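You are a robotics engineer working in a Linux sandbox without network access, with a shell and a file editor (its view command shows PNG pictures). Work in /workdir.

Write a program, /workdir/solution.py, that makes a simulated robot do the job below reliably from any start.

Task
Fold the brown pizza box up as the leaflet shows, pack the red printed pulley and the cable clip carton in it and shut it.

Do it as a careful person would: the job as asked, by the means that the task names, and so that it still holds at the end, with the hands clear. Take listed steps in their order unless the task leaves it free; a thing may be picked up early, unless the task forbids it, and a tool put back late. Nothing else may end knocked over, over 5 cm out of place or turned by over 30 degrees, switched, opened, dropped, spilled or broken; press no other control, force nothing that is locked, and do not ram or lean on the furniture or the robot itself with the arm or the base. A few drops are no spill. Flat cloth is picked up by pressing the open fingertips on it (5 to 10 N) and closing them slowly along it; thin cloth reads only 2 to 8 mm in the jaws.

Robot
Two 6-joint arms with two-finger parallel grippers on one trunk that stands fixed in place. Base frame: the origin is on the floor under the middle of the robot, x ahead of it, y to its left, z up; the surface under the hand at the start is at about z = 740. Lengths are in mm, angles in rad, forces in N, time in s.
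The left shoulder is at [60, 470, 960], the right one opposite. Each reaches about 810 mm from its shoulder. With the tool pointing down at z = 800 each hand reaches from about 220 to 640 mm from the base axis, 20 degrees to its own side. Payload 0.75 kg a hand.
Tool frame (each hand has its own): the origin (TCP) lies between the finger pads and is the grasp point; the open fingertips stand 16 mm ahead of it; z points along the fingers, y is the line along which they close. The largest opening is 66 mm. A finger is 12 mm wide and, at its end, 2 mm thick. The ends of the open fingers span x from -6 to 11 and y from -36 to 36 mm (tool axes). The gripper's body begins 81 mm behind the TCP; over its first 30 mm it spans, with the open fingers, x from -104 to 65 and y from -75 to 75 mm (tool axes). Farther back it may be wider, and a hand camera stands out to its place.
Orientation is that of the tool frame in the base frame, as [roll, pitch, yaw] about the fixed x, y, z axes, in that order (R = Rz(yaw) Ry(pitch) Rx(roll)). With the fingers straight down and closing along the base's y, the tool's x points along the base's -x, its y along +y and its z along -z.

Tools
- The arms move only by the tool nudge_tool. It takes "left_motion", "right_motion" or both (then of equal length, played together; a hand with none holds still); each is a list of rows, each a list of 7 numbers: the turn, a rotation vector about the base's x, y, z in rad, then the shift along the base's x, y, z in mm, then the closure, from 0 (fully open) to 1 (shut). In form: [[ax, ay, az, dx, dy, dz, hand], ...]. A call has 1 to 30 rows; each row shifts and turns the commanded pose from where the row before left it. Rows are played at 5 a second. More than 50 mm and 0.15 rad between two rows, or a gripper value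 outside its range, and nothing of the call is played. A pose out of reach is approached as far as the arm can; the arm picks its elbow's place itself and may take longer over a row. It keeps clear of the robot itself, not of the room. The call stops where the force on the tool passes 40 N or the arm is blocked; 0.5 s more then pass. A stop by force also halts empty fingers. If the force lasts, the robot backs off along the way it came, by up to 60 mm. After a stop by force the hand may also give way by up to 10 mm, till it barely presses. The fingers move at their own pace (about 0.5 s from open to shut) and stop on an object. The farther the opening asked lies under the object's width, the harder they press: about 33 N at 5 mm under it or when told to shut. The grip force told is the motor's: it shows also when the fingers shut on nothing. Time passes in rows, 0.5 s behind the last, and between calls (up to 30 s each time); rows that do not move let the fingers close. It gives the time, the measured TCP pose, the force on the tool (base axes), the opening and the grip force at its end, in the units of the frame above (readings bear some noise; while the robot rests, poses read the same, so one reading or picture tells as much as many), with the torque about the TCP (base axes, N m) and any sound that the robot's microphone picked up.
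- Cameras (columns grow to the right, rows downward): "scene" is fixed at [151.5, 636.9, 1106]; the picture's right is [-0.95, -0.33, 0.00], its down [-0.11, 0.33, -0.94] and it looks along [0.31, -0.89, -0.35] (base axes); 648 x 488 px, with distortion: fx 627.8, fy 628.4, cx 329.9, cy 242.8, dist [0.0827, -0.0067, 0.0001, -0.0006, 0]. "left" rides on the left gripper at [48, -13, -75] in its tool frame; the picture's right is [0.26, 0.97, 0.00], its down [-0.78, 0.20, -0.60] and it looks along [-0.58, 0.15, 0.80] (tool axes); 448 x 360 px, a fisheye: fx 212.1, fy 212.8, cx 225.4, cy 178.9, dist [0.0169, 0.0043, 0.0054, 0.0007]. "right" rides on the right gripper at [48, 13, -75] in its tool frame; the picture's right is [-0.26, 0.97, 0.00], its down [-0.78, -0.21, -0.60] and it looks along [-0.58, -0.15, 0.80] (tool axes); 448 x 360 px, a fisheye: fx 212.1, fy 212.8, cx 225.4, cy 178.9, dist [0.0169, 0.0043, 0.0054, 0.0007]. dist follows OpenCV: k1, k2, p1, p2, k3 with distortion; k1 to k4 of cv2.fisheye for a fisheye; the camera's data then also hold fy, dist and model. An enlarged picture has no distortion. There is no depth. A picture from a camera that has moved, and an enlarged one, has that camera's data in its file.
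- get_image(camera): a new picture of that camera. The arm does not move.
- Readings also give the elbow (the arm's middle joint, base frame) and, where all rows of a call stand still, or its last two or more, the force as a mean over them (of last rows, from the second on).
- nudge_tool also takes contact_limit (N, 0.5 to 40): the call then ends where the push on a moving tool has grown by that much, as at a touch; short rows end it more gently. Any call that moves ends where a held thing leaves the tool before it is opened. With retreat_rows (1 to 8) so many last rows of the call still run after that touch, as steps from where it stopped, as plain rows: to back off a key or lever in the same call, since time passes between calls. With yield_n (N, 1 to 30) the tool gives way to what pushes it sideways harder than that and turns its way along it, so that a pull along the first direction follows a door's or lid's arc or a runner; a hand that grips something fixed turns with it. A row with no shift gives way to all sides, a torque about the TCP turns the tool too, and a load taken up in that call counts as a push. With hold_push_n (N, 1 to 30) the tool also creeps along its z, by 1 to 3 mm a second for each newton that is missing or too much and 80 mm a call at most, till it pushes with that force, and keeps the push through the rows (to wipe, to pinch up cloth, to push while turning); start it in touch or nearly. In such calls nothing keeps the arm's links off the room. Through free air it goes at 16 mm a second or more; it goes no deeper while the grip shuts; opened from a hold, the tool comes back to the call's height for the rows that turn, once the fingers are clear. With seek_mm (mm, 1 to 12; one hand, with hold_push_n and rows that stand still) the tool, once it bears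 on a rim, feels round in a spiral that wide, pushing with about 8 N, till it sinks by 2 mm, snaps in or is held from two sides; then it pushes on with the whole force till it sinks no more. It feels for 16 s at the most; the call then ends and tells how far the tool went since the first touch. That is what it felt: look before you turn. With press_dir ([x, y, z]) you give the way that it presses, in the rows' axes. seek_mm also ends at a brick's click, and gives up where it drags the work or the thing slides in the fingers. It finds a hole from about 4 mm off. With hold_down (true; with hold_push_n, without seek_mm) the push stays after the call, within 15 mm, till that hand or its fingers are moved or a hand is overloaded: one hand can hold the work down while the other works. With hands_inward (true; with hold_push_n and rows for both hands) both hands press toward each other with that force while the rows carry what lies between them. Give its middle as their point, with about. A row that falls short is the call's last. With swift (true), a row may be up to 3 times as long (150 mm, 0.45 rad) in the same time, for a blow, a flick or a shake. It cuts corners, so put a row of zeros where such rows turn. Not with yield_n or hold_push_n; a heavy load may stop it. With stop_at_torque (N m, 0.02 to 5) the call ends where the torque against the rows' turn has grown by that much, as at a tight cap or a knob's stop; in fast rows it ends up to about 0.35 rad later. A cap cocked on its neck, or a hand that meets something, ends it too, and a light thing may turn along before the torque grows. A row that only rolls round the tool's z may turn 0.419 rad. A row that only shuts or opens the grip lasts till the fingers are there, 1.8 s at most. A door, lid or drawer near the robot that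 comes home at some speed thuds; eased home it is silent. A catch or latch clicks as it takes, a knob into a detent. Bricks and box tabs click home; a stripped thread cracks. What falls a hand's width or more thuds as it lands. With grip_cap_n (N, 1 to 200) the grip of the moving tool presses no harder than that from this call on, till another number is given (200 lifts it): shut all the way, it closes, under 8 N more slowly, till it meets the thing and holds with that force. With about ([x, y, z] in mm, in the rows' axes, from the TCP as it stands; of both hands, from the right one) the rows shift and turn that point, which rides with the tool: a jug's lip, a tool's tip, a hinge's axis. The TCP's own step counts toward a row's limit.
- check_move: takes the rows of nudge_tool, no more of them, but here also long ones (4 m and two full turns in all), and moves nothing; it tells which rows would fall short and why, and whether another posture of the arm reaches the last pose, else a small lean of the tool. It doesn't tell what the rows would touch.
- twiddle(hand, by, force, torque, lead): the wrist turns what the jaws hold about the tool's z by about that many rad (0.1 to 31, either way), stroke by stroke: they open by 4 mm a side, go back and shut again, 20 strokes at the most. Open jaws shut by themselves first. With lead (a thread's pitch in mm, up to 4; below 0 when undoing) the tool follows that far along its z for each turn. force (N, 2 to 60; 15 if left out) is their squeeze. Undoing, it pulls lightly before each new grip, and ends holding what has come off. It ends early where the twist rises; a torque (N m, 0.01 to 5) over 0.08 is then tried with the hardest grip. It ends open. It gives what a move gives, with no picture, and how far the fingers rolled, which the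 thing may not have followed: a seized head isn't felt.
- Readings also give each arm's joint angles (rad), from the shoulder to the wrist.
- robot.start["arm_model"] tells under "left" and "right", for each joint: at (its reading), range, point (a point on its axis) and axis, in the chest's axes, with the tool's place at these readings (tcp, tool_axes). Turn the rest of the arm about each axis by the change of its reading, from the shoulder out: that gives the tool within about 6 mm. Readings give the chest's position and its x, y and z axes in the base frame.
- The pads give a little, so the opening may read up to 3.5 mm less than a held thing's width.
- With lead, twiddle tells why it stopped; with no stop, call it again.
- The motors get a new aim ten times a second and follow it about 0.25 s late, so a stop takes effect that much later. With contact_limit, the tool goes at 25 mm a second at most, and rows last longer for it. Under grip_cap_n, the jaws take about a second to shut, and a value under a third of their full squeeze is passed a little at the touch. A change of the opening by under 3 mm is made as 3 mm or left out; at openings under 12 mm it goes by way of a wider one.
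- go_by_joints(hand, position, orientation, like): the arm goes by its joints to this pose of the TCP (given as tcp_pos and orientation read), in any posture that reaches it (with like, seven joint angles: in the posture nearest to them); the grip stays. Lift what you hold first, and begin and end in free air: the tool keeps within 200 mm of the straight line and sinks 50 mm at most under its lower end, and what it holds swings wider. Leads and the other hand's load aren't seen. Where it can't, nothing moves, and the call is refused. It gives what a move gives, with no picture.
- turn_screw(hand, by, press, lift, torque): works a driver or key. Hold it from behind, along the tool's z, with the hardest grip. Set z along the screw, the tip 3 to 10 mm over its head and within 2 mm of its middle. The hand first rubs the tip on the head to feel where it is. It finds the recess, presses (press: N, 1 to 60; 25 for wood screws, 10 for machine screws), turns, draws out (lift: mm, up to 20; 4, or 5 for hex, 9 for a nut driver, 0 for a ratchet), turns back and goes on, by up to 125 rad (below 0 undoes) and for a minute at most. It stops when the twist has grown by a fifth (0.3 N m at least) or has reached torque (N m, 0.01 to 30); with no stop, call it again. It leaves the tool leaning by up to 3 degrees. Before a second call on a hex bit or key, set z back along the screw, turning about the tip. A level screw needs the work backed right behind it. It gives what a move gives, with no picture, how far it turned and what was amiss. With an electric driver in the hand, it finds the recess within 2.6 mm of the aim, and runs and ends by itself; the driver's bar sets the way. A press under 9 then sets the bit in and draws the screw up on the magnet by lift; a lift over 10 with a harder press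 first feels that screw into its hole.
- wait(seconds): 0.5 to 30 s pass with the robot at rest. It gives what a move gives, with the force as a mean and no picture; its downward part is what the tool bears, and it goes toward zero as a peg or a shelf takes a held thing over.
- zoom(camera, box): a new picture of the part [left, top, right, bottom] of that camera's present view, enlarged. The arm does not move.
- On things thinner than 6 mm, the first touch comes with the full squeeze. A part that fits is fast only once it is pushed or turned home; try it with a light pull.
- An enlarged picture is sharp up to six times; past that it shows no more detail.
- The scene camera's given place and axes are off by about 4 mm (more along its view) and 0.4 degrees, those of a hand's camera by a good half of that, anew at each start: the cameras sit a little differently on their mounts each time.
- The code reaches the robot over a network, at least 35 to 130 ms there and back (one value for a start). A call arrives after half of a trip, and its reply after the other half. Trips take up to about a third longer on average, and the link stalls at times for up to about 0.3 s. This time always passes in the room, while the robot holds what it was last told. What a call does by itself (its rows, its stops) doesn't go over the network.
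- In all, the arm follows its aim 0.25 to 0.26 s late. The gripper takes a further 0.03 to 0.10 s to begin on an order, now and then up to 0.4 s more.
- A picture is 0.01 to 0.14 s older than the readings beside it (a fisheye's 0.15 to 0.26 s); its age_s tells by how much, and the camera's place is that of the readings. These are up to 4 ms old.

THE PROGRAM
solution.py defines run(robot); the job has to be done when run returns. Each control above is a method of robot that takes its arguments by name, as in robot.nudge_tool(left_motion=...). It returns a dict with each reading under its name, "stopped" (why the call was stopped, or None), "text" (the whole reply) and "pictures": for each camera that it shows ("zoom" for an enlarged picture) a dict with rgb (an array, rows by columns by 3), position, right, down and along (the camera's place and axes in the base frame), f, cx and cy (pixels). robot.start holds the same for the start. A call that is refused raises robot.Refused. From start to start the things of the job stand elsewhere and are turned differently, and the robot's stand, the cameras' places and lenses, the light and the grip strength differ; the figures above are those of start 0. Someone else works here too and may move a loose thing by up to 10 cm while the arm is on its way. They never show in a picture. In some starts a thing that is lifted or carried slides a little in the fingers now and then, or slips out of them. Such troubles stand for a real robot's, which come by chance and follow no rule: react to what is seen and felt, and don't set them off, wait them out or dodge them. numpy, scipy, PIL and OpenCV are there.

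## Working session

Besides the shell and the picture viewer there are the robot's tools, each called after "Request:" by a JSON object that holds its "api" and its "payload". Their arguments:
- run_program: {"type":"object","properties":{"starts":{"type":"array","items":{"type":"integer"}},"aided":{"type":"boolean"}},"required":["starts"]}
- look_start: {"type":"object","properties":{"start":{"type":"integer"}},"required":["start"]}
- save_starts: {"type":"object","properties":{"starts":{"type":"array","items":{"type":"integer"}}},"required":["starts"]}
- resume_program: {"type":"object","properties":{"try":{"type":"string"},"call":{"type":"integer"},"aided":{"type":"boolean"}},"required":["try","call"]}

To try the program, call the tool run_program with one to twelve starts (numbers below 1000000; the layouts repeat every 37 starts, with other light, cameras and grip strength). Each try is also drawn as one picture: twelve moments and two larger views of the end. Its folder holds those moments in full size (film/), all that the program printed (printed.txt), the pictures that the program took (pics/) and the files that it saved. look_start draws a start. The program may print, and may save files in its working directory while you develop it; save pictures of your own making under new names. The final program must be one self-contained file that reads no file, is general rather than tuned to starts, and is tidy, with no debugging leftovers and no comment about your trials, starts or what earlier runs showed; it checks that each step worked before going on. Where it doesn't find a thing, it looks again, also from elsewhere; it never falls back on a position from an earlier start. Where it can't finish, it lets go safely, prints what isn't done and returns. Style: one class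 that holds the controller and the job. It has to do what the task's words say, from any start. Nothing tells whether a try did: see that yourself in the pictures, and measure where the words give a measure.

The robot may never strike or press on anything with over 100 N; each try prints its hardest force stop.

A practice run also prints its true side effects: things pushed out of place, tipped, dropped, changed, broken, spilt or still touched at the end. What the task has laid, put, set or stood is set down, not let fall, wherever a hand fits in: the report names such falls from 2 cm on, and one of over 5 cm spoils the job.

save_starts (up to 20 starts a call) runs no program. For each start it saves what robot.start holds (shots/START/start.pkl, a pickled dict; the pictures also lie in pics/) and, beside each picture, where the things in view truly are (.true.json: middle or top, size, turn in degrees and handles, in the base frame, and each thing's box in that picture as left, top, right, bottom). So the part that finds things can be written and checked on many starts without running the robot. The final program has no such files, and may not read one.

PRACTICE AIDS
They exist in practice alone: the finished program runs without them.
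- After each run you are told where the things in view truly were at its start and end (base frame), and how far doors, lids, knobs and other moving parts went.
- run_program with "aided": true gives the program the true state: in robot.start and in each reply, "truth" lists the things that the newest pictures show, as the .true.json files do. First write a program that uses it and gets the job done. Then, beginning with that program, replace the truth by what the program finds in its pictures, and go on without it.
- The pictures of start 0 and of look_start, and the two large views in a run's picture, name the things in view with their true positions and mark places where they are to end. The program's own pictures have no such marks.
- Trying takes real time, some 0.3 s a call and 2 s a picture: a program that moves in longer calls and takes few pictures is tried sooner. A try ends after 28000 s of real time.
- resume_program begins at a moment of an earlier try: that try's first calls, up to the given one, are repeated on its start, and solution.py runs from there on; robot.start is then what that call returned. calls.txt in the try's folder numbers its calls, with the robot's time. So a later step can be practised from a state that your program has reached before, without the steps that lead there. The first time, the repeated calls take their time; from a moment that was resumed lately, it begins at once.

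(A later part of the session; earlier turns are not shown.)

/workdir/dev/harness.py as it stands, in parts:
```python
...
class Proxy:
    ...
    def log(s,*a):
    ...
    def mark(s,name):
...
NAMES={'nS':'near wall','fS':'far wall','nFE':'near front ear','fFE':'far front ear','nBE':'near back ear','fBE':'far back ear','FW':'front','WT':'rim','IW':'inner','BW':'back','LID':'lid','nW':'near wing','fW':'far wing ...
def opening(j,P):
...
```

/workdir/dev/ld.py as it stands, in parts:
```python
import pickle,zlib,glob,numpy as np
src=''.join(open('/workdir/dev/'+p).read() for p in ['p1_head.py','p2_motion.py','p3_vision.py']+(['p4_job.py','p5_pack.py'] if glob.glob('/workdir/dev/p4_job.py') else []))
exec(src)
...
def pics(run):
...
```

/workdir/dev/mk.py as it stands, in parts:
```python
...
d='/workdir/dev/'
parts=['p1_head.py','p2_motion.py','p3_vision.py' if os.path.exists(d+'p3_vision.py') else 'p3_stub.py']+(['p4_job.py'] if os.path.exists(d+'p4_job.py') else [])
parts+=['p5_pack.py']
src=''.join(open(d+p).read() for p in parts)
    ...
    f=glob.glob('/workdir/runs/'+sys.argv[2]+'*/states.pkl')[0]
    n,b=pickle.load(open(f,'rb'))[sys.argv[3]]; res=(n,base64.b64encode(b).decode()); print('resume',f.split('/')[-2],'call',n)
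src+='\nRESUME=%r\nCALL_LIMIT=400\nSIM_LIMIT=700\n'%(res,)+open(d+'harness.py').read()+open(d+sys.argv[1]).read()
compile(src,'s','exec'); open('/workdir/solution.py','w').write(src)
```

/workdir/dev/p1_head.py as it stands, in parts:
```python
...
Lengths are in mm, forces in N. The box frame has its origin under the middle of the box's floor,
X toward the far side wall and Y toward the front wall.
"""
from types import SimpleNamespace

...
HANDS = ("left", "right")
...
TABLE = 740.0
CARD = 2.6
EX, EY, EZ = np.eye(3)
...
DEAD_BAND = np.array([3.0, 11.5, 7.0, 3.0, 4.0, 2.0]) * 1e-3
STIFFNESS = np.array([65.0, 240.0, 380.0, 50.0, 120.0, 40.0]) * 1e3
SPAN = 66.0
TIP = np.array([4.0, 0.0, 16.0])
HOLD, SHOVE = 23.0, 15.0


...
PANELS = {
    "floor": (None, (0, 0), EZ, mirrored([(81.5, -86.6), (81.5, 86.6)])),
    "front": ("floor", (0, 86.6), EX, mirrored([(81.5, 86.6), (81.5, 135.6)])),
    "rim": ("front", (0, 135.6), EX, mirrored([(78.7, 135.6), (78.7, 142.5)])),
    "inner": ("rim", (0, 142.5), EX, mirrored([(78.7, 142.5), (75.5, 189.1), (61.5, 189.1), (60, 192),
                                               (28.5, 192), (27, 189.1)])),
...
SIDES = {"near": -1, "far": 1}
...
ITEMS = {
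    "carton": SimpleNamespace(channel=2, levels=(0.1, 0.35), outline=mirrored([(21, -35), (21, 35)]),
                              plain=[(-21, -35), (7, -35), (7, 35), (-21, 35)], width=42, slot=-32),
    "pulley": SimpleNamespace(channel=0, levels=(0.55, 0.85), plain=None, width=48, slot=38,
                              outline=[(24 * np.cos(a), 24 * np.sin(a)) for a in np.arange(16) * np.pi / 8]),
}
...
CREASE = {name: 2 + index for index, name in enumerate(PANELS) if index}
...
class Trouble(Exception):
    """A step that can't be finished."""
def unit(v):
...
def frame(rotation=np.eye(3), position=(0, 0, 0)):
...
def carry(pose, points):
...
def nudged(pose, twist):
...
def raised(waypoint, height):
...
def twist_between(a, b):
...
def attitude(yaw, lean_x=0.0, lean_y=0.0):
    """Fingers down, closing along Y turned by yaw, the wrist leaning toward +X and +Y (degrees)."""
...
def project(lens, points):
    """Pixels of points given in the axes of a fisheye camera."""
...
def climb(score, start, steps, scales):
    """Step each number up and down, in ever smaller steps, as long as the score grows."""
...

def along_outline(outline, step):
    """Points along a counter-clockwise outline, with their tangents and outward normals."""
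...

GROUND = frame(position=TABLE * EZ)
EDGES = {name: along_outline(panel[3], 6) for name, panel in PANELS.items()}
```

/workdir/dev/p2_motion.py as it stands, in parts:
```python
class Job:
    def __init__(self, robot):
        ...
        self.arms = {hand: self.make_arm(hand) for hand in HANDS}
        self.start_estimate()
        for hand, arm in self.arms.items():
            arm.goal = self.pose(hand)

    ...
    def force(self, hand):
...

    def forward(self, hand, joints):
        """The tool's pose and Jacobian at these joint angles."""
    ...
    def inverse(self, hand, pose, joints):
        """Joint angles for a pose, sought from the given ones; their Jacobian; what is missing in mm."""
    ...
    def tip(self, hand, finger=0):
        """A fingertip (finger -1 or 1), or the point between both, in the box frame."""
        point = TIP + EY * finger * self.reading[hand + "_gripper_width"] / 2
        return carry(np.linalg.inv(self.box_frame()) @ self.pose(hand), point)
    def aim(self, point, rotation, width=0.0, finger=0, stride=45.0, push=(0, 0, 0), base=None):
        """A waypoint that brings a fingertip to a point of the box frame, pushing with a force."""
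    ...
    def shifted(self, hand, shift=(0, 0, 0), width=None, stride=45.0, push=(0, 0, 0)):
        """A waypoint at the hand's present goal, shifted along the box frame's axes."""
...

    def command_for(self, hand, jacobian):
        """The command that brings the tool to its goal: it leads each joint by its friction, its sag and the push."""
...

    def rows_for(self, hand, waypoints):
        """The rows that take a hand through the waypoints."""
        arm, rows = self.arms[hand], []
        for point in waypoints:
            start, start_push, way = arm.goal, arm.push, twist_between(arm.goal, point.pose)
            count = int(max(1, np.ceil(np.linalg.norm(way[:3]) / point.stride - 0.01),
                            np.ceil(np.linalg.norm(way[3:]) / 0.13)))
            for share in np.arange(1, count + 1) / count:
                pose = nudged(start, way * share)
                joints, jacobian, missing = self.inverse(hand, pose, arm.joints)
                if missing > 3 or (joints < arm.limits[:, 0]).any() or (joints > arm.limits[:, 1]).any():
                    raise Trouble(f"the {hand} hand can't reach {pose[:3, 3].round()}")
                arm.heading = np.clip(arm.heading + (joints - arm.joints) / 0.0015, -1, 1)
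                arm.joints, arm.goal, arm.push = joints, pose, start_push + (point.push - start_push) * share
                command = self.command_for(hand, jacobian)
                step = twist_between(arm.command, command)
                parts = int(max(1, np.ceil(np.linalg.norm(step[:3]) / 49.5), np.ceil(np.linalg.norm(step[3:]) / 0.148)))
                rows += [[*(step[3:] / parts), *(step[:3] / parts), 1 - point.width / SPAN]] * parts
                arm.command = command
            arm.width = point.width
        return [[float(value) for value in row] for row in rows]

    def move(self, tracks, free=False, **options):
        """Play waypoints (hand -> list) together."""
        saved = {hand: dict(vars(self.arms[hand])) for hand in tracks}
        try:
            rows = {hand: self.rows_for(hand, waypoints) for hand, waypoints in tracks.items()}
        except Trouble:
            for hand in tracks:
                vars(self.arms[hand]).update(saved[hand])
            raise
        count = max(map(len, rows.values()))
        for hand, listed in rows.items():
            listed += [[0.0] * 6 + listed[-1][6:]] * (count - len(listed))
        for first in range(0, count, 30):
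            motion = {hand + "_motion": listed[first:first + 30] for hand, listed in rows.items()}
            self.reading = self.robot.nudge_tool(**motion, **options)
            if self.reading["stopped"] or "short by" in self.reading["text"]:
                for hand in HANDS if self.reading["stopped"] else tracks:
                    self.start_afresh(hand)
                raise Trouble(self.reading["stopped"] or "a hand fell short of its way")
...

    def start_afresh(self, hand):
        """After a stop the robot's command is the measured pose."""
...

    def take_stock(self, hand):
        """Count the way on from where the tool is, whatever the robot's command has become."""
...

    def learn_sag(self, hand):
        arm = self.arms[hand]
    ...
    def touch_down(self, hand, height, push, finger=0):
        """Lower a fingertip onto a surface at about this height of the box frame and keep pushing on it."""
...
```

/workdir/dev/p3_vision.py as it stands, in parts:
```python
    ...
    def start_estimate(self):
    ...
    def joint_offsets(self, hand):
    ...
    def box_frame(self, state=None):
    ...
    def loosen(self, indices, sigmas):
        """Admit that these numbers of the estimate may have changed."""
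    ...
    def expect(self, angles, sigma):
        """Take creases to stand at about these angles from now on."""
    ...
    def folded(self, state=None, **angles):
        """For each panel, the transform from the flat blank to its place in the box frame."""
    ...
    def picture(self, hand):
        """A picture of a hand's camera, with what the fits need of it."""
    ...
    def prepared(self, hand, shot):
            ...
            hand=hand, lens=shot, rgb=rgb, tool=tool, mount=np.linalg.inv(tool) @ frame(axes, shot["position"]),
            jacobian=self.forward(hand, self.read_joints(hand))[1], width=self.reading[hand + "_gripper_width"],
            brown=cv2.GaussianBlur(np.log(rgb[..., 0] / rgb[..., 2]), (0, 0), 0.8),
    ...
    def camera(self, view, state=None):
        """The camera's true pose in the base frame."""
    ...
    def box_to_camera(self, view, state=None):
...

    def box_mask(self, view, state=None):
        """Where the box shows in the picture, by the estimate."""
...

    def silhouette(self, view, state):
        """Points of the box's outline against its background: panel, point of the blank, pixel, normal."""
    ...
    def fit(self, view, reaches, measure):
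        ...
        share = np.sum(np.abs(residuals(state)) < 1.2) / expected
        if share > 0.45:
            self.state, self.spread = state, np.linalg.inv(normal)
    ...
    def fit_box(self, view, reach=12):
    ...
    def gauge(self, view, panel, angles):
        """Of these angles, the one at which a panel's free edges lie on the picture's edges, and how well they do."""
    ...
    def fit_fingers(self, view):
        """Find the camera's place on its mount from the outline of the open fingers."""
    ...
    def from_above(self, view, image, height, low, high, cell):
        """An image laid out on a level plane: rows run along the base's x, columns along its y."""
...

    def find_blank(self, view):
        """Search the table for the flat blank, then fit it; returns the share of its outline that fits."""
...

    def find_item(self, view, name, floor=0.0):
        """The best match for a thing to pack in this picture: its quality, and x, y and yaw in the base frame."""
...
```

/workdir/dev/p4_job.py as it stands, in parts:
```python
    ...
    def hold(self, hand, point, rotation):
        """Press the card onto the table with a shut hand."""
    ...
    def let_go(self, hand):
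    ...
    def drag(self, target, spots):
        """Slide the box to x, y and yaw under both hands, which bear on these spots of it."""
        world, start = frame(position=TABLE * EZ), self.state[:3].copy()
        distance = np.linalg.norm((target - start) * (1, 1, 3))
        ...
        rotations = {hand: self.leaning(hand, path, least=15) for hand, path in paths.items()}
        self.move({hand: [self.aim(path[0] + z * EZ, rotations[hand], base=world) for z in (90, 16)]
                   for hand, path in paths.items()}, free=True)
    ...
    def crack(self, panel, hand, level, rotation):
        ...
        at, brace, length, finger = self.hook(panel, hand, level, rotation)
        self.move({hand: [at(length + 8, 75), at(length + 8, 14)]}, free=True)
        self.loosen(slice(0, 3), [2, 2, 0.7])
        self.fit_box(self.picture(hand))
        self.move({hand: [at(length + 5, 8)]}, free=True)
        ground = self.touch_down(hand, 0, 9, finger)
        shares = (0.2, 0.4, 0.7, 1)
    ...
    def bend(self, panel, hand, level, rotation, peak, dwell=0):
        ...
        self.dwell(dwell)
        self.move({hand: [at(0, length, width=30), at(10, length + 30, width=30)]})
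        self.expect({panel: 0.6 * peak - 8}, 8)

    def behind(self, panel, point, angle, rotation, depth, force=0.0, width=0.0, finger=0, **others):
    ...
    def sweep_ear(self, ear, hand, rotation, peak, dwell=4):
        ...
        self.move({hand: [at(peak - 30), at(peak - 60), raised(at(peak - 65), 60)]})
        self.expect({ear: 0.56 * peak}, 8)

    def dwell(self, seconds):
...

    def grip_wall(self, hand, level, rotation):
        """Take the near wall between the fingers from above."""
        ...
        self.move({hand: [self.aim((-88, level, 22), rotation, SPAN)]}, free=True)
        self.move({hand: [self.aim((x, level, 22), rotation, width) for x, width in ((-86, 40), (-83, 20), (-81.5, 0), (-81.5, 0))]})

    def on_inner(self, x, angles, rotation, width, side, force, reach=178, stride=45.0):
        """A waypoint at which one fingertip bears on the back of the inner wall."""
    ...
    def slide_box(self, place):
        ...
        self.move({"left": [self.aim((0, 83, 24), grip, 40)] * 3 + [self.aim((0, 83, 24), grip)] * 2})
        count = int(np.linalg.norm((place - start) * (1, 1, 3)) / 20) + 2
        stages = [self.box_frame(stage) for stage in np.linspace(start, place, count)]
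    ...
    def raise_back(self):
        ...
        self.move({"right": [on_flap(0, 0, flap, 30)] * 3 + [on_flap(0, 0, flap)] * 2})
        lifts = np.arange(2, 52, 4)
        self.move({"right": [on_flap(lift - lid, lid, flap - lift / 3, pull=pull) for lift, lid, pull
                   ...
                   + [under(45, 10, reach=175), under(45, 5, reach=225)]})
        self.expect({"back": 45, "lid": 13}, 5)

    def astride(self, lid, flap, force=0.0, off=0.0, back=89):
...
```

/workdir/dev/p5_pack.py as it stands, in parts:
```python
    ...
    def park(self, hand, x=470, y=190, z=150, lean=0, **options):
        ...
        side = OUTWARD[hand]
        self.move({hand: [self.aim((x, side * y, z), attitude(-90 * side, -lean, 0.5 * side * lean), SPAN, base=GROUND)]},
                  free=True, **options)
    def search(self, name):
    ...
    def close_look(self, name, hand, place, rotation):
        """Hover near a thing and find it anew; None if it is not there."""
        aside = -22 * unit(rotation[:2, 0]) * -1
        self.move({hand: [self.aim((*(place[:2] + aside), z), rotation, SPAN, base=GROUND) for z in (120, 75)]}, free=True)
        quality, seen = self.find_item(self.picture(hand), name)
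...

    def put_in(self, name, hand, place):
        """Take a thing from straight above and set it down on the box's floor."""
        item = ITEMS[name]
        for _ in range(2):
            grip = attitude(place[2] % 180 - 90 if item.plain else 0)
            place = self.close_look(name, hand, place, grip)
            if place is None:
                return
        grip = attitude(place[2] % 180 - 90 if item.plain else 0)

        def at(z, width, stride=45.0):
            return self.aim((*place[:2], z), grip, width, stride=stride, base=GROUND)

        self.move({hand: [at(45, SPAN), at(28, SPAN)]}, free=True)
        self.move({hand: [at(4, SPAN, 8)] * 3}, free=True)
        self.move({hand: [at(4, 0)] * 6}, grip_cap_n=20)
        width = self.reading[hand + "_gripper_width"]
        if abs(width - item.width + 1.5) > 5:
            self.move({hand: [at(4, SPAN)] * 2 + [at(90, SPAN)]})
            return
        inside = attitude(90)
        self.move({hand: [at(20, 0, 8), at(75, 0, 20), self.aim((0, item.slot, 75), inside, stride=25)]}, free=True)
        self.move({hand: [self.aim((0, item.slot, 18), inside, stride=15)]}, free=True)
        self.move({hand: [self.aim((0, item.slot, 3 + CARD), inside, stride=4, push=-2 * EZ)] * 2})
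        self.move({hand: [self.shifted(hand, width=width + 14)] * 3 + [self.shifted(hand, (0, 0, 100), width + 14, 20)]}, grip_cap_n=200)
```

```bash
cd /workdir/dev; mkdir -p old; cp p*.py old/; python - <<'EOF'
import re
def sub(path,a,b,new):
    s=open(path).read(); i=s.index(a); k=s.index(b,i) if b else len(s); open(path,'w').write(s[:i]+new+s[k:])
def rep(path,a,new):
    s=open(path).read(); assert a in s,a; open(path,'w').write(s.replace(a,new))

# ---- motion: keep the state of each row, so that a refused call leaves the books right
sub('p2_motion.py','    def rows_for(','    def start_afresh(','''    def rows_for(self, hand, waypoints):
        """The rows that take a hand through the waypoints, each with the arm's state after it."""
        arm, rows = SimpleNamespace(**vars(self.arms[hand])), []
        for point in waypoints:
            start, start_push, way = arm.goal, arm.push, twist_between(arm.goal, point.pose)
            count = int(max(1, np.ceil(np.linalg.norm(way[:3]) / point.stride - 0.01),
                            np.ceil(np.linalg.norm(way[3:]) / 0.13)))
            for share in np.arange(1, count + 1) / count:
                pose = nudged(start, way * share)
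                joints, jacobian, missing = self.inverse(hand, pose, arm.joints)
                if missing > 3 or (joints < arm.limits[:, 0]).any() or (joints > arm.limits[:, 1]).any():
                    raise Trouble(f"the {hand} hand can't reach {pose[:3, 3].round()}")
                arm.heading = np.clip(arm.heading + (joints - arm.joints) / 0.0015, -1, 1)
                arm.joints, arm.goal, arm.push = joints, pose, start_push + (point.push - start_push) * share
                lead = arm.bias + DEAD_BAND * arm.heading - self.joint_offsets(hand) + jacobian[:3].T @ arm.push / STIFFNESS
                command = self.forward(hand, joints + lead)[0] @ np.linalg.inv(self.forward(hand, joints)[0]) @ pose
                step = twist_between(arm.command, command)
                parts = int(max(1, np.ceil(np.linalg.norm(step[:3]) / 49.5), np.ceil(np.linalg.norm(step[3:]) / 0.148)))
                for _ in range(parts):
                    arm.command, arm.width = nudged(arm.command, step / parts), point.width
                    row = [*(step[3:] / parts), *(step[:3] / parts), 1 - point.width / SPAN]
                    rows.append(([float(value) for value in row], dict(vars(arm))))
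        return rows

    def move(self, tracks, free=False, **options):
        """Play waypoints (hand -> list) together. A hand that ends in free air learns how far it sags."""
        plans = {hand: self.rows_for(hand, waypoints) for hand, waypoints in tracks.items()}
        count = max(map(len, plans.values()))
        for plan in plans.values():
            plan += [([0.0] * 6 + plan[-1][0][6:], plan[-1][1])] * (count - len(plan))
        for first in range(0, count, 30):
            motion = {hand + "_motion": [row for row, _ in plan[first:first + 30]] for hand, plan in plans.items()}
            try:
                self.reading = self.robot.nudge_tool(**motion, **options)
            except self.robot.Refused as refusal:
                raise Trouble(f"a move was refused: {refusal}") from refusal
            for hand, plan in plans.items():
                vars(self.arms[hand]).update(plan[:first + 30][-1][1])
            if self.reading["stopped"] or "short by" in self.reading["text"]:
                for hand in HANDS if self.reading["stopped"] else tracks:
                    self.start_afresh(hand)
                raise Trouble(self.reading["stopped"] or "a hand fell short of its way")
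        for hand in tracks if free else ():
            if np.linalg.norm(self.force(hand)) < 12:
                self.learn_sag(hand)

''')
sub('p2_motion.py','    def command_for(','    def rows_for(','')
sub('p2_motion.py','    def take_stock(','    def learn_sag(','')
rep('p2_motion.py','''    def forward(self''','''    def opening(self, hand):
        return self.reading[hand + "_gripper_width"]

    def forward(self''')
rep('p2_motion.py','self.reading[hand + "_gripper_width"] / 2','self.opening(hand) / 2')
rep('p2_motion.py','''        self.start_estimate()
''','''        self.start_estimate()
        self.bearing, self.locked, self.room = np.zeros(3), False, None
''')

# ---- vision
sub('p3_vision.py','    def box_mask(','    def silhouette(','''    def rings(self, state=None, heights=(0, CARD)):
        """The outlines of the panels' faces in the box frame."""
        return np.array([carry(pose, np.c_[RINGS[name], np.full(len(RINGS[name]), height)])
                         for name, pose in self.folded(state).items() for height in heights])

    def box_mask(self, view, state=None):
        """Where the box shows in the picture, by the estimate."""
        pixels = project(view.lens, carry(self.box_to_camera(view, state), self.rings(state)))
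        return painted(view.brown.shape, pixels).astype(np.float32)

''')
rep('p1_head.py','''def along_outline(''','''def painted(shape, polygons):
    mask = np.zeros(shape, np.uint8)
    for polygon in np.round(polygons * 8).astype(np.int32):
        cv2.fillPoly(mask, [polygon], 1, shift=3)
    return mask


def ring(outline, count=48):
    """A fixed number of points round an outline, its corners among them."""
    corners = np.array([*outline, outline[0]], float)
    steps = np.minimum(np.arange(count) / (count // len(outline)), len(outline))
    return np.column_stack([np.interp(steps, np.arange(len(corners)), values) for values in corners.T])


def along_outline(''')
rep('p1_head.py','EDGES = {','RINGS = {name: ring(panel[3]) for name, panel in PANELS.items()}\nEDGES = {')
rep('p3_vision.py','if share > 0.45:','if share > GOOD_FIT:')
rep('p1_head.py','HOLD, SHOVE = 23.0, 15.0','HOLD, SHOVE = 23.0, 15.0\nGOOD_FIT = 0.55')
sub('p3_vision.py','    def find_blank(','    def find_item(','''    def table_tint(self, view):
        brown, seen = (self.from_above(view, image, 0, (260, -250), (640, 250), 5) for image in (view.brown, view.usable))
        return np.percentile(brown[seen > 0.99], 15) if (seen > 0.99).any() else np.median(view.brown)

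    def find_box(self, views, yaws):
        """Search the table for the box, folded as the estimate has it, at about these yaws; then fit it."""
        rings, laid_out = self.rings(heights=(0,))[:, ::2], []
        for view in views:
            tint = view.brown - self.table_tint(view)
            evidence = np.clip((tint - 0.2) / 0.1, -1, 1) * view.usable * np.where(tint > 1, -1, 1)
            laid_out.append((view.lens, np.linalg.inv(self.camera(view)), np.ascontiguousarray(evidence[::4, ::4])))

        def score(place):
            box = self.box_frame(place)
            return sum(evidence[painted(evidence.shape, project(lens, carry(to_camera @ box, rings)) / 4) > 0].sum()
                       for lens, to_camera, evidence in laid_out)

        grid = sorted(product(range(260, 541, 40), range(-200, 281, 40), yaws), key=score)
        self.state[:3] = max((climb(score, place, np.ones(3), (16, 8, 4, 2)) for place in grid[-6:]), key=score)
        self.loosen(slice(0, 3), [40, 40, 10])
        return max([self.fit_box(view, 28) for view in views])

    def measure_room(self, views):
        """Where the table's orange edging runs near the robot and to the left, and the caddy stands to the right."""
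        low, high, orange, teal = np.array([150, -600]), np.array([620, 560]), 0, 0
        for view in views:
            red, green, blue = np.log(view.rgb).transpose(2, 0, 1)
            edging = (view.brown - self.table_tint(view) > 0.6) & (red - green < 0.6)
            caddy = (green - red > 0.5) & (green - blue > -0.3)
            orange = np.maximum(orange, self.from_above(view, edging * view.usable, 0, low, high, 2))
            teal = np.maximum(teal, self.from_above(view, caddy * view.usable, 34, low, high, 2))
        x, y = np.arange(low[0], high[0], 2), np.arange(low[1], high[1], 2)
        near = x[((orange[:, abs(y) < 350] > 0.5).sum(1) > 12) & (x < 320)]
        left = y[((orange[x > 320] > 0.5).sum(0) > 12) & (y > 100)]
        right = y[((teal > 0.5).sum(0) > 12) & (y < -150)]
        return SimpleNamespace(near=near.max(initial=200), left=left.min(initial=450), right=right.max(initial=-500))

    def look(self, hand, reach=12):
        """Take a picture and bring the estimate up to date with it."""
        view = self.picture(hand)
        self.loosen(slice(0, 3), [2, 2, 0.7])
        if self.fit_box(view, reach) <= GOOD_FIT:
            raise Trouble("the box does not look as expected")
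        return view

    def judge(self, hand, *guesses):
        """Take a picture and adopt the guess of crease angles that fits it best; returns the picture and its index."""
        view, before, outcomes = self.picture(hand), (self.state, self.spread), []
        for guess in guesses:
            self.state, self.spread = before[0].copy(), before[1].copy()
            self.expect(guess, 8)
            self.loosen(slice(0, 3), [3, 3, 1.5])
            outcomes.append((self.fit_box(view, 20), self.state, self.spread))
        best = int(np.argmax([share for share, _, _ in outcomes]))
        if outcomes[best][0] <= GOOD_FIT:
            self.state, self.spread = before
            raise Trouble("the box does not look as expected")
        _, self.state, self.spread = outcomes[best]
        return view, best

    def read_crease(self, view, panel, low, high):
        """A crease's angle, measured anew if the picture shows the panel's edges clearly."""
        angle, clarity = self.gauge(view, panel, np.arange(low, high, 2.0))
        if clarity > 0.22:
            self.expect({panel: angle}, 3)
        return self.angle(panel)

''')
rep('p1_head.py','from types import','from itertools import product\nfrom types import')
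rep('p3_vision.py','width=self.reading[hand + "_gripper_width"]','width=self.opening(hand)')
rep('p5_pack.py','self.reading[hand + "_gripper_width"]','self.opening(hand)')
EOF
cat > t12.py <<'EOF'
from ld import *
import time
SH={'right side':'near wall','left side':'far wall','right front ear':'near front ear','left front ear':'far front ear','right back ear':'near back ear','left back ear':'far back ear','front wall':'front','wall top':'rim','inner wall':'inner','back wall':'back','lid':'lid','right lid wing':'near wing','left lid wing':'far wing','lid flap':'flap'}
seen=set()
for d in sorted(glob.glob('/workdir/runs/0[0-3]*')):
    run=d.split('/')[-1]
    if run[4:] in seen or not glob.glob(d+'/pics.pkl'): continue
    try: ps=pics(run)
    except Exception as e: continue
    if len(ps)<2 or ps[0]['n']>3 or len(getattr(ps[0]['job'],'state',[]))!=47: continue
    seen.add(run[4:]); j=ps[0]['job']; vs=[p['job'].prepared(p['cam'],p['pic']) for p in ps[:2]]
    t0=time.time(); sh=j.find_box(vs,range(-180,180,20)); b=[t for t in ps[0]['truth'] if t['name']=='brown pizza box'][0]
    print(run,round(sh,2),j.state[:3],b['centre'],b['yaw']-180,'%.1fs'%(time.time()-t0),j.measure_room(vs))
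for run,ns in (('039',(99,100)),('051',(257,258)),('056',(275,276)),('057',(293,295))):
    ps=[p for p in pics(run) if p['n'] in ns]; j=ps[-1]['job']; vs=[p['job'].prepared(p['cam'],p['pic']) for p in ps]
    was=j.state[:3].copy(); t0=time.time(); sh=j.find_box(vs,was[2]+np.arange(-50,41,20)); print(run,round(sh,2),was,j.state[:3],'%.1fs'%(time.time()-t0))
EOF
python t12.py
```

```text
010_start9 0.87 [398.22  19.52  -2.99] [393.0, 12.0, 741.0] -2.0 0.6s namespace(near=np.int64(200), left=np.int64(210), right=np.int64(-406))
014_start2 1.0 [414.63  69.39   0.24] [416.0, 74.0, 741.0] -360.0 0.6s namespace(near=np.int64(228), left=np.int64(300), right=np.int64(-318))
016_start113 1.0 [416.89  68.35  -0.13] [416.0, 74.0, 741.0] -360.0 0.6s namespace(near=np.int64(230), left=np.int64(298), right=np.int64(-326))
016_start39 1.0 [416.66  69.76   0.02] [416.0, 74.0, 741.0] -360.0 0.6s namespace(near=np.int64(228), left=np.int64(300), right=np.int64(-320))
016_start76 1.0 [417.18  69.26  -0.34] [416.0, 74.0, 741.0] -360.0 0.6s namespace(near=np.int64(232), left=np.int64(298), right=np.int64(-316))
027_start0 1.0 [382.9  -54.02  24.14] [380.0, -54.0, 741.0] -336.0 0.6s namespace(near=np.int64(200), left=np.int64(256), right=np.int64(-362))
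027_start10 1.0 [ 331.78 -106.26  -30.67] [323.0, -103.0, 741.0] -32.0 0.5s namespace(near=np.int64(200), left=np.int64(206), right=np.int64(-408))
039 0.91 [410.68  43.72  -5.16] [411.88  44.59  -5.16] 0.4s
051 0.91 [379.49 142.66   3.54] [376.5  141.43   4.32] 0.3s
056 1.0 [341.5   29.32 -90.03] [341.91  29.01 -90.03] 0.3s
057 0.94 [340.51  28.76 -89.85] [344.06  31.82 -89.92] 0.3s
```

```bash
cd /workdir/dev; cat > ed.py <<'EOF'
def sub(path,a,b,new):
    s=open(path).read(); i=s.index(a); k=s.index(b,i) if b else len(s); open(path,'w').write(s[:i]+new+s[k:])
def rep(path,a,new):
    s=open(path).read(); assert a in s,a; open(path,'w').write(s.replace(a,new))
EOF
python - <<'EOF'
from ed import *
rep('p3_vision.py','caddy * view.usable, 34,','caddy * view.usable, 0,')
rep('p4_job.py','''        self.move({hand: [at(length + 8, 75), at(length + 8, 14)]}, free=True)
        self.loosen(slice(0, 3), [2, 2, 0.7])
        self.fit_box(self.picture(hand))
        self.move({hand: [at(length + 5, 8)]}, free=True)
''','''        self.move({hand: [at(length - 8, 75), at(length - 8, 20)]}, free=True)
        self.look(hand)
        clearing = [at(length - 8, 9), at(length + 22, 9, stride=8)] if panel.startswith("far") else []
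        self.move({hand: clearing + [at(length + 5, 8)]}, free=True)
''')
rep('p4_job.py','''at(10, length + 30, width=30)]})
        self.expect({panel: 0.6 * peak - 8}, 8)
''','''at(30, length + 12, width=30), at(34, length + 40, width=30)]})
''')
rep('p4_job.py',"self.expect({ear: 0.56 * peak}, 8)","self.expect({ear: 0.59 * peak}, 6)")
rep('p4_job.py','''(-81.5, 0), (-81.5, 0))]})
''','''(-81.5, 0), (-81.5, 0))]})
        self.check_grip(hand, CARD, "the near wall")
''')
rep('p4_job.py','''    def grip_wall(''','''    def check_grip(self, hand, width, thing):
        if not max(0.8, width - 4) < self.opening(hand) < width + 4:
            raise Trouble(f"the {hand} hand has no proper hold of {thing}")

    def grip_wall(''')
rep('p4_job.py','''        count = int(np.linalg.norm((place''','''        self.check_grip("left", 9, "the front wall")
        count = int(np.linalg.norm((place''')
rep('p4_job.py','''        lifts = np.arange(2, 52, 4)''','''        self.check_grip("right", CARD, "the flap")
        lifts = np.arange(2, 52, 4)''')
rep('p4_job.py','''        self.expect({"back": 45, "lid": 13}, 5)
''','')
rep('p4_job.py',"world, start = frame(position=TABLE * EZ), self.state[:3].copy()","start = self.state[:3].copy()")
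rep('p4_job.py',"base=world","base=GROUND")
rep('p5_pack.py','''        aside = -22 * unit(rotation[:2, 0]) * -1
''','''        aside = 22 * unit(rotation[:2, 0])
''')
rep('p1_head.py','slot=-32','slot=-29'); rep('p1_head.py','slot=38','slot=40')
rep('mk.py',"['p5_pack.py']","['p5_pack.py','p6_run.py']"); rep('ld.py',"'p5_pack.py']","'p5_pack.py','p6_run.py']")
EOF
cat > p6_run.py <<'EOF'

    # ------------------------------------------------------------------ the steps

    def survey(self, yaws):
        """Look the table over from high up with both hands and find the box."""
        if self.angle("back") > 20:
            for hand in HANDS:
                self.park(hand, 450, 230, 260)
        else:
            self.move({"left": [self.aim((380, 170, 230), attitude(-90, 0, 5), SPAN, base=GROUND)],
                       "right": [self.aim((380, -150, 230), attitude(0, 0, -15), SPAN, base=GROUND)]}, free=True)
        views = [self.picture(hand) for hand in HANDS]
        if self.find_box(views, yaws) <= GOOD_FIT:
            raise Trouble("the box is not found")
        return views

    def find_blank(self):
        self.room = self.measure_room(self.survey(range(-180, 180, 20)))

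    def bring(self, place):
        """Move the box to about this x, y and yaw, unless it stands there."""
        for slack in (1, 1, 1.3, 1.6, 2):
            if np.abs((self.state[:3] - place) / (7, 12, 5)).max() < slack:
                return
            if self.locked:
                self.move({"right": [self.aim((440, -300, 200), attitude(0, 0, -30), SPAN, base=GROUND)]}, free=True)
                self.slide_box(np.array(place, float))
                self.move({"left": [self.aim((0, 100, 130), attitude(0, 0, 15), SPAN)]}, free=True)
                self.look("left", 28)
                continue
            flat = self.angle("far wall") < 20
            levels = {"left": 100 if flat else 20, "right": -130}
            self.drag(np.array(place, float), {
                hand: (np.clip(350 - carry(self.box_frame(), (0, level, 0))[0], -55, 55) * flat, level)
                for hand, level in levels.items()})
            self.move({"left": [self.aim((0, 90, 140), attitude(-90, 0, 10), SPAN)],
                       "right": [self.aim((0, -130, 140), attitude(-90, 0, -20), SPAN)]}, free=True)
            self.look("left", 28)
            self.look("right")
        raise Trouble("the box can't be brought into place")

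    def wall_place(self):
        return max(388, self.room.near + 156), max(55, self.room.right + 365), -5

    def fold_up(self, panel, hand, level, rotation, peak, dwell, view_from):
        """Fold a flat panel up while the other hand holds the card down, and see that it stands."""
        if self.angle(panel) < 15:
            self.crack(panel, hand, level, rotation)
        self.bend(panel, hand, level, rotation, peak, dwell)
        self.move({hand: [view_from]}, free=True)
        self.judge(hand, *({panel: angle} for angle in (0.6 * peak if dwell else 0.47 * peak, 0.25 * peak, 4)))
        if self.angle(panel) < 0.38 * peak:
            raise Trouble(f"the {panel} does not stand")

    def fold_wall(self, side):
        self.bring(self.wall_place())
        rotation, peak = (attitude(-85, 5, 30), 140) if side == "far" else (attitude(-95, -5, 15), 135)
        self.hold("right", (-15 * SIDES[side], 46), attitude(-90, 0, -37))
        self.fold_up(side + " wall", "left", 52, rotation, peak, 12, self.aim((0, 75, 130), attitude(-90, 0, 15), SPAN))
        self.let_go("right")

    def fold_ears(self, end, hand, rotation, peak, dwell, least, view_from):
        """Sweep both ears of one end inward till they stay past the least angle."""
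        ears = [f"{side} {end} ear" for side in SIDES]
        for _ in range(3):
            self.move({hand: [view_from]}, free=True)
            view = self.look(hand)
            short = [ear for ear in ears if self.read_crease(view, ear, -16, 120) < least]
            if not short:
                return
            for ear in short:
                self.sweep_ear(ear, hand, rotation, peak, dwell)
        raise Trouble(f"the {end} ears don't stay in")

    def fold_back_ears(self):
        self.bring(self.wall_place())
        view_from = self.aim((0, -135, 110), attitude(-90, 0, -25), SPAN)
        self.move({"right": [view_from]}, free=True)
        self.hold("left", (0, 10), attitude(-90, 0, 30))
        self.fold_ears("back", "right", attitude(-90, 0, -25), 135, 4, 60, view_from)
        self.let_go("left")

    def hold_near_wall(self):
        """The right hand takes the near wall and keeps the box down by it, unless it does so already."""
        grip = attitude(-90, 0, -25)
        if 0.8 < self.opening("right") < 6:
            return
        self.move({"left": [self.aim((0, 130, 130), attitude(-90, 0, 20), SPAN)],
                   "right": [self.aim((-40, -20, 110), grip, SPAN)]}, free=True)
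        self.look("right")
        self.grip_wall("right", 0, grip)
        self.move({"right": [self.aim((-81.5, 0, 22), grip, push=-15 * EZ)] * 2})
        self.expect({"near wall": 90}, 2)

    def fold_front_ears(self):
        self.bring(self.wall_place())
        self.hold_near_wall()
        self.fold_ears("front", "left", attitude(-90, 0, 27), 135, 4, 65, self.aim((0, 120, 125), attitude(-90, 0, 20), SPAN))

    def fold_front(self):
        """Raise the front wall and bend its top over; both spring half way back."""
        self.hold_near_wall()
        lean, (x, y, yaw) = attitude(0, 0, 33), self.state[:3]
        self.move({"left": [self.aim((0, 150, 130), attitude(0, 0, 25), SPAN)]}, free=True)
        self.raise_front((x, min(y, self.room.left - 205), yaw))
        self.move({"left": [self.on_inner(-44, (90, rim, inner), lean, 24, 1, force, stride=4)
                            for rim, inner, force in ((25, 10, 7), (40, 10, 6), (55, 8, 5), (70, 8, 4), (85, 8, 3))]})
        self.dwell(3)
        self.move({"left": [self.on_inner(-44, angles, lean, 24, 1, 0) for angles in ((90, 70, 0), (80, 50, 0), (60, 40, 0), (45, 35, 0))]
                   + [self.aim((-44, 150, 110), lean, 24, 1), self.aim((0, 150, 115), attitude(0, 0, 20), 60, -1)]}, free=True)
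        self.loosen(slice(0, 3), [4, 4, 2])
        self.judge("left", *({"front": front, "rim": rim, "inner": 2} for front, rim in ((50, 48), (48, 5), (10, 5))))
        if min(self.angle("front"), self.angle("rim")) < 28:
            raise Trouble("the front wall does not stand")

    def lock_front(self):
        """Roll the inner wall down into the box and press its tabs into their slots."""
        self.hold_near_wall()
        front, rim, inner = (self.angle(panel) for panel in ("front", "rim", "inner"))
        upright = attitude(0)
        self.move({"left": [raised(self.on_inner(0, (front - 8, rim - 5, 0), attitude(0, 0, 20), 60, -1, 0, 176), z) for z in (30, 0)]},
                  free=True)
        track = [self.on_inner(0, (front + (90 - front) * share, rim + (88 - rim) * share, 5 * share),
                               attitude(0, 0, 20 - 17 * share), 60, -1, 4 * share, 176, stride=6) for share in (0.3, 0.6, 0.8, 1)]
        for angle, force in ((15, 7), (25, 8), (40, 6), (55, 5), (70, 5), (82, 5)):
            y = carry(self.folded(front=90, rim=92, inner=angle)["inner"], (0, 176, 0))[1]
            track += [self.on_inner(0, (90, 92, angle), upright, min(60, 91 - y), -1, force, 176, stride=4)] * 2
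        self.move({"left": track + [self.aim((0, 83.2, 18), upright)] * 3})
        self.check_grip("left", 9, "the front wall")
        self.move({"left": [self.aim((0, 83.2, 18), upright)] * 3}, grip_cap_n=8)
        for z, push in ((12, 6), (9, 10), (7, 14)):
            self.move({"left": [self.aim((0, 83.2, z), upright, stride=2, push=-push * EZ)]})
            if "click" in self.reading["text"]:
                break
        self.move({"left": [self.aim((0, 83.2, 12), upright, width) for width in (14, 14, 30, 30)]
                   + [self.aim((0, 83.2, 75), upright, 30), self.aim((0, 110, 130), attitude(0, 0, 15), SPAN)]}, free=True, grip_cap_n=200)
        _, outcome = self.judge("left", {"front": 89.5, "rim": 83, "inner": 96.5}, {"front": 55, "rim": 50, "inner": 55})
        if outcome:
            raise Trouble("the tabs have not taken")
        self.expect({"front": 89.5, "rim": 83, "inner": 96.5,
                     **{f"{side} {part}": 89.5 for side in SIDES for part in ("wall", "front ear")}}, 0.7)
        self.locked, grip = True, attitude(-90, 0, -25)
        self.move({"right": [self.aim((-81.5, 0, z), grip, width) for z, width in ((22, 0), (22, 30), (22, 30), (90, 30))]})

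    def lid_place(self):
        return max(380, self.room.near + 148), max(150, self.room.right + 400), 0

    def fold_wing(self, side):
        self.bring(self.lid_place())
        view_from = self.aim((0, -265, 130), attitude(-90, 0, -20), SPAN)
        self.move({"left": [self.aim((0, -120, 130), attitude(-90, 0, 25))], "right": [view_from]}, free=True)
        self.hold("left", (-15 * SIDES[side], -205), attitude(-90, 0, 30))
        rotation = attitude(-95, 5, -28) if side == "far" else attitude(-85, -5, -22)
        self.fold_up(side + " wing", "right", -243, rotation, 165, 8, view_from)
        self.let_go("left")

    def fold_flap(self):
        self.bring(self.lid_place())
        self.move({"right": [self.aim((0, -320, 110), attitude(-45, -10, -15), SPAN)]}, free=True)
        self.hold("left", (0, -205), attitude(-90, 0, 30))
        self.fold_up("flap", "right", 15, attitude(-5, -20, -5), 112, 0, self.aim((0, -350, 100), attitude(0, -10, -25), SPAN))
        self.let_go("left")

    def fold_back(self):
        """Set the back ears square, so that they leave room for the back wall, and raise that wall."""
        self.bring(self.lid_place())
        view_from = self.aim((0, -190, 120), attitude(-90, 0, -35), SPAN)
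        self.move({"left": [self.aim((0, -100, 130), attitude(-45, 0, 25)), self.aim((0, 25, 110), attitude(0, 0, 27))]}, free=True)
        self.hold("left", (0, 25), attitude(0, 0, 27))
        self.fold_ears("back", "right", attitude(-90, 0, -35), 155, 8, 86, view_from)
        self.move({"right": [self.aim((0, -250, 130), attitude(-45, 0, -35), SPAN), self.aim((0, -340, 100), attitude(0, 0, -33), 30)]},
                  free=True)
        self.read_crease(self.look("right"), "flap", 20, 90)
        self.raise_back()
        self.let_go("left")
        self.judge("right", {"back": 44, "lid": 16}, {"back": 10, "lid": 45}, {"back": 10, "lid": 5})
        self.look("left")
        if self.angle("back") < 28:
            raise Trouble("the back wall does not stand")

    def pack(self, name):
        """Fetch a thing with the nearer hand and set it down in the box, whose lid is turned toward the robot."""
        self.bring((max(340, self.room.near + 110), 30, -90))
        for _ in range(6):
            place = self.search(name)
            hand = "left" if place[1] > 0 else "right"
            if np.linalg.norm(place[:2] - self.arms[hand].points[0][:2]) > 575 or place[0] < 500:
                place = self.draw_near(name, hand, place)
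            if place is not None and self.put_in(name, hand, place):
                return
        raise Trouble(f"the {name} can't be taken")

    def shut_lid(self):
        self.bring((380, 60, 0))
        self.move({"left": [self.aim((0, 90, 130), attitude(0, 0, 25), SPAN)]}, free=True)
        self.look("left")
        self.read_crease(self.look("right"), "flap", 20, 90)
        steep, behind = attitude(0, 0, 50), attitude(0, 0, -45)
        self.move({"left": [self.aim((0, 80, z), steep) for z in (90, 62)]}, free=True)
        self.touch_down("left", 52, 12)

        def on_lid(back, lid, reach=80, force=0.0, off=0.0):
            return self.on_lid(back, lid, (0, reach), attitude(0, 0, -60), force=force, along=-force / 2, off=off)

        back, lid, flap = (self.angle(panel) for panel in ("back", "lid", "flap"))
        self.move({"right": [on_lid(back, lid, reach, off=off) for reach, off in ((190, 60), (110, 40), (80, 10))]}, free=True)
        self.move({"right": [on_lid(*angles, force=2) for angles in ((55, 18), (65, 22), (75, 26), (85, 30), (90, 35))]}, free=True)
        self.move({"right": [on_lid(90, lid, force=2) for lid in (42, 50, 56)]}, free=True)
        self.move({"left": [self.shifted("left"), self.aim((0, 125, 70), steep), self.aim((0, 130, 170), attitude(0, 0, 25), 44),
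                            raised(self.astride(57, flap, off=3), 20)]}, free=True)
        self.move({"left": [self.astride(lid, flap, off=3) for lid in (57, 60, 64, 66)]}, free=True)
        self.move({"right": [on_lid(90, 56, off=15), self.aim((0, -100, 90), attitude(0, 0, -55)), self.aim((0, -108, 46), behind)]},
                  free=True)
        self.move({"right": [self.aim((0, -88, 46), behind, stride=6, push=EY)]})
        for lid, flap, force in ((67, 65, 1), (68, 80, 2), (69, 95, 2), (71, 104, 2.5), (76, 104, 2.5), (79.5, 102, 2.5)):
            self.move({"left": [self.astride(lid, flap, force)], "right": [self.shifted("right", push=(1 + force) * EY)]})

        def on_top(lid, lean, width, push=1):
            point = carry(self.folded(back=89, lid=lid)["lid"], (0, -278, 0))
            return self.aim(point, attitude(0, 0, lean), width, -1, 6, -push * EZ)

        self.move({"left": [on_top(*stage) for stage in ((80, 40, 35), (81, 30, 39), (82, 20, 43), (83, 10, 43), (84, 0, 40))],
                   "right": [self.shifted("right", push=2 * EY)]})
        self.move({"left": [on_top(*stage) for stage in ((85, 0, 36), (86, 0, 33), (88, 0, 30, 2), (90.5, 0, 30, 3), (90.5, 0, 30, 3))]})
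        height = self.tip("left", -1)[2]
        self.dwell(6)
        self.move({"left": [self.shifted("left", (0, 0, z), stride=stride) for z, stride in ((8, 4), (60, 45))]
                   + [self.aim((0, 130, 130), attitude(0, 0, 25), SPAN)],
                   "right": [self.aim((0, -110, 50), behind), self.aim((0, -160, 150), behind, SPAN)]}, free=True)
        self.loosen(slice(0, 3), [4, 6, 2])
        _, outcome = self.judge("left", *({"back": back, "lid": lid, "flap": flap}
                                          for back, lid, flap in ((88, 92, 88), (88, 88, 60), (85, 75, 80), (55, 40, 60))))
        if outcome or height > 58:
            raise Trouble("the lid is not shut")

    def withdraw(self):
        """Let go and lift both hands clear."""
        for hand in HANDS:
            for shift in ((0, 0, 0), -40 * self.box_frame()[:3, :3].T @ self.pose(hand)[:3, 2], 90 * EZ):
                with suppress(Trouble):
                    if self.tip(hand)[2] < 130:
                        width = min(SPAN, self.opening(hand) + 14) if not np.any(shift) else None
                        self.move({hand: [self.shifted(hand, shift, width, 20)] * 2}, grip_cap_n=200)

    def attempt(self, step, *arguments):
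        """Do a step; after a trouble, clear the hands, find the box anew and try again."""
        for tries_left in (3, 2, 1, 0):
            try:
                if tries_left < 3 and self.room:
                    self.survey(self.state[2] + np.arange(-40, 41, 20))
                return step(*arguments)
            except Trouble as trouble:
                print(f"{step.__name__} {' '.join(arguments)}: {trouble}")
                self.withdraw()
                if not tries_left:
                    raise

    def steps(self):
        return [("find the blank", self.find_blank),
                *((f"fold the {side} wall up", self.fold_wall, side) for side in ("far", "near")),
                ("fold the back ears in", self.fold_back_ears),
                ("fold the front ears in", self.fold_front_ears),
                ("fold the front wall up", self.fold_front),
                ("lock the inner wall's tabs", self.lock_front),
                *((f"fold the {side} wing in", self.fold_wing, side) for side in ("far", "near")),
                ("fold the flap in", self.fold_flap),
                ("fold the back wall up", self.fold_back),
                *((f"pack the {name}", self.pack, name) for name in ITEMS),
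                ("shut the lid", self.shut_lid)]
EOF
python - <<'EOF'
from ed import *
rep('p1_head.py','from itertools','from contextlib import suppress\nfrom itertools')
sub('p5_pack.py','    def put_in(',None,'''    def put_in(self, name, hand, place):
        """Take a thing from straight above and set it down on the box's floor; tells whether it is seen there."""
        item = ITEMS[name]
        for _ in range(2):
            place = self.close_look(name, hand, place, attitude(place[2] % 180 - 90 if item.plain else 0))
            if place is None:
                return False
        grip, inside = attitude(place[2] % 180 - 90 if item.plain else 0), attitude(90)

        def at(z, width, stride=45.0):
            return self.aim((*place[:2], z), grip, width, stride=stride, base=GROUND)

        self.move({hand: [at(45, SPAN), at(28, SPAN)]}, free=True)
        self.move({hand: [at(5, SPAN, 8)] * 3}, free=True)
        self.move({hand: [at(5, 0)] * 6}, grip_cap_n=20)
        self.check_grip(hand, item.width, "the " + name)
        width = self.opening(hand)
        self.move({hand: [at(20, 0, 8), at(75, 0, 20), self.aim((0, item.slot, 75), inside, stride=25)]}, free=True)
        self.move({hand: [self.aim((0, item.slot, 18), inside, stride=15)]}, free=True)
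        self.move({hand: [self.aim((0, item.slot, 3 + CARD), inside, stride=4, push=-2 * EZ)] * 2})
        self.move({hand: [self.shifted(hand, width=width + 14)] * 3 + [self.shifted(hand, (0, 0, 100), width + 14, 20),
                                                                     self.aim((0, item.slot + 15, 110), inside, SPAN)]},
                  free=True, grip_cap_n=200)
        quality, place = self.find_item(self.picture(hand), name, CARD)
        self.park(hand)
        return quality > 0.4 and np.abs(carry(np.linalg.inv(self.box_frame()), (*place[:2], 0))[:2]).max() < 62
''')
EOF
cat > full.py <<'EOF'
CALL_LIMIT=900; SIM_LIMIT=1100
FIRST=globals().get('FIRST',0); LAST=globals().get('LAST',99)
def instrument(j,P):
    import builtins
    AB=lambda n:{v:k for k,v in NAMES.items()}[n]
    fit0=Job.fit_box
    def fit_box(self,view,reach=12):
        sh=fit0(self,view,reach); P.log('  fit',view.hand[0],round(sh,2),self.state[:3],' '.join('%s=%.0f'%(AB(k),self.angle(k)) for k in CREASE if abs(self.angle(k))>1.5)); return sh
    Job.fit_box=fit_box
    g0=Job.gauge
    def gauge(self,view,panel,angles):
        r=g0(self,view,panel,angles); P.log('  gauge',AB(panel),round(r[0]),round(r[1],2)); return r
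    Job.gauge=gauge
    f0=Job.find_item
    def find_item(self,view,name,floor=0.):
        r=f0(self,view,name,floor); t=[t for k,t in P.truth.items() if k in('cable clip carton','red printed pulley') and name in k]
        P.log('  item',name,round(r[0],2),r[1],t and (t[0]['centre'],t[0]['yaw'],t[0]['tilt'])); return r
    Job.find_item=find_item
    globals()['print']=lambda *a,**k: builtins.print(*a,**k) if k else (P.log('!! TROUBLE',*a),builtins.print(*a))
def experiment(j,P):
    instrument(j,P)
    if not RESUME:
        for h in HANDS: j.fit_fingers(j.prepared(h,j.reading['pictures'][h]))
    for k,(what,*step) in enumerate(j.steps()):
        if k<(RESUME[2] if RESUME else 0) or k>LAST: continue
        P.mark('s%d'%k); P.log('== step',k,what)
        j.attempt(*step)
        if k==0: P.log('== room',j.room)
    P.mark('end')
EOF
python - <<'EOF'
from ed import *
rep('mk.py',"res=(n,base64.b64encode(b).decode())","res=(n,base64.b64encode(b).decode(),int(sys.argv[3][1:]) if sys.argv[3][1:].isdigit() else 0)")
rep('mk.py',"open(d+sys.argv[1]).read()","('LAST=%s\\n'%os.environ['LAST'] if 'LAST' in os.environ else '')+open(d+sys.argv[1]).read()")
EOF
./mk.py full.py && python t12.py | head -7; nproc
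```

```text
010_start9 0.87 [398.22  19.52  -2.99] [393.0, 12.0, 741.0] -2.0 0.6s namespace(near=np.int64(200), left=np.int64(210), right=np.int64(-482))
014_start2 1.0 [414.63  69.39   0.24] [416.0, 74.0, 741.0] -360.0 0.6s namespace(near=np.int64(228), left=np.int64(300), right=np.int64(-374))
016_start113 1.0 [416.89  68.35  -0.13] [416.0, 74.0, 741.0] -360.0 0.6s namespace(near=np.int64(230), left=np.int64(298), right=np.int64(-374))
016_start39 1.0 [416.66  69.76   0.02] [416.0, 74.0, 741.0] -360.0 0.6s namespace(near=np.int64(228), left=np.int64(300), right=np.int64(-374))
016_start76 1.0 [417.18  69.26  -0.34] [416.0, 74.0, 741.0] -360.0 0.6s namespace(near=np.int64(232), left=np.int64(298), right=np.int64(-374))
027_start0 1.0 [382.9  -54.02  24.14] [380.0, -54.0, 741.0] -336.0 0.6s namespace(near=np.int64(200), left=np.int64(256), right=np.int64(-422))
027_start10 1.0 [ 331.78 -106.26  -30.67] [323.0, -103.0, 741.0] -32.0 0.6s namespace(near=np.int64(200), left=np.int64(206), right=np.int64(-470))
2
```

```bash
cd /workdir
cat > ls_ <<'EOF'
#!/bin/bash
# summary of runs: steps, troubles, truth at the end of each step
for f in /workdir/runs/${1}*; do echo "${f##*/}"; awk '
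/^#[0-9]+ [0-9]+s/{t=$2}
/box\[/{n=split($0,a," "); for(i=1;i<=n;i++) if(a[i]~/^[a-zA-Z]+=/){split(a[i],b,"="); v[b[1]]=int(b[2]+.5)}; match($0,/box\[[^]]*\] [-0-9]+/); bx=substr($0,RSTART+3,RLENGTH-3)}
/^== mark/{s=""; m=split("nS fS nFE fFE nBE fBE FW WT IW nW fW FL BW LID",K," "); for(i=1;i<=m;i++){k=K[i]; if(v[k]!=o[k] && (v[k]-o[k]>2||o[k]-v[k]>2)){s=s" "k"="v[k]; o[k]=v[k]}}; printf "%s%s(%s %s)%s%s", (nl?"  ":" | "), $3, $5, t, (bx!=obx?bx:""), s; obx=bx; nl=0}
/TROUBLE|Error|Watchdog/{sub(/!! TROUBLE/,""); printf "\n   !! #%s %s\n", c, substr($0,1,130); nl=1}
/^#/{c=substr($1,2)}
END{print ""}' $f/log.txt | sed -E 's/ 74[12]\]/]/g'; done; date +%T
EOF
chmod +x ls_
```

```text
(no output)
```

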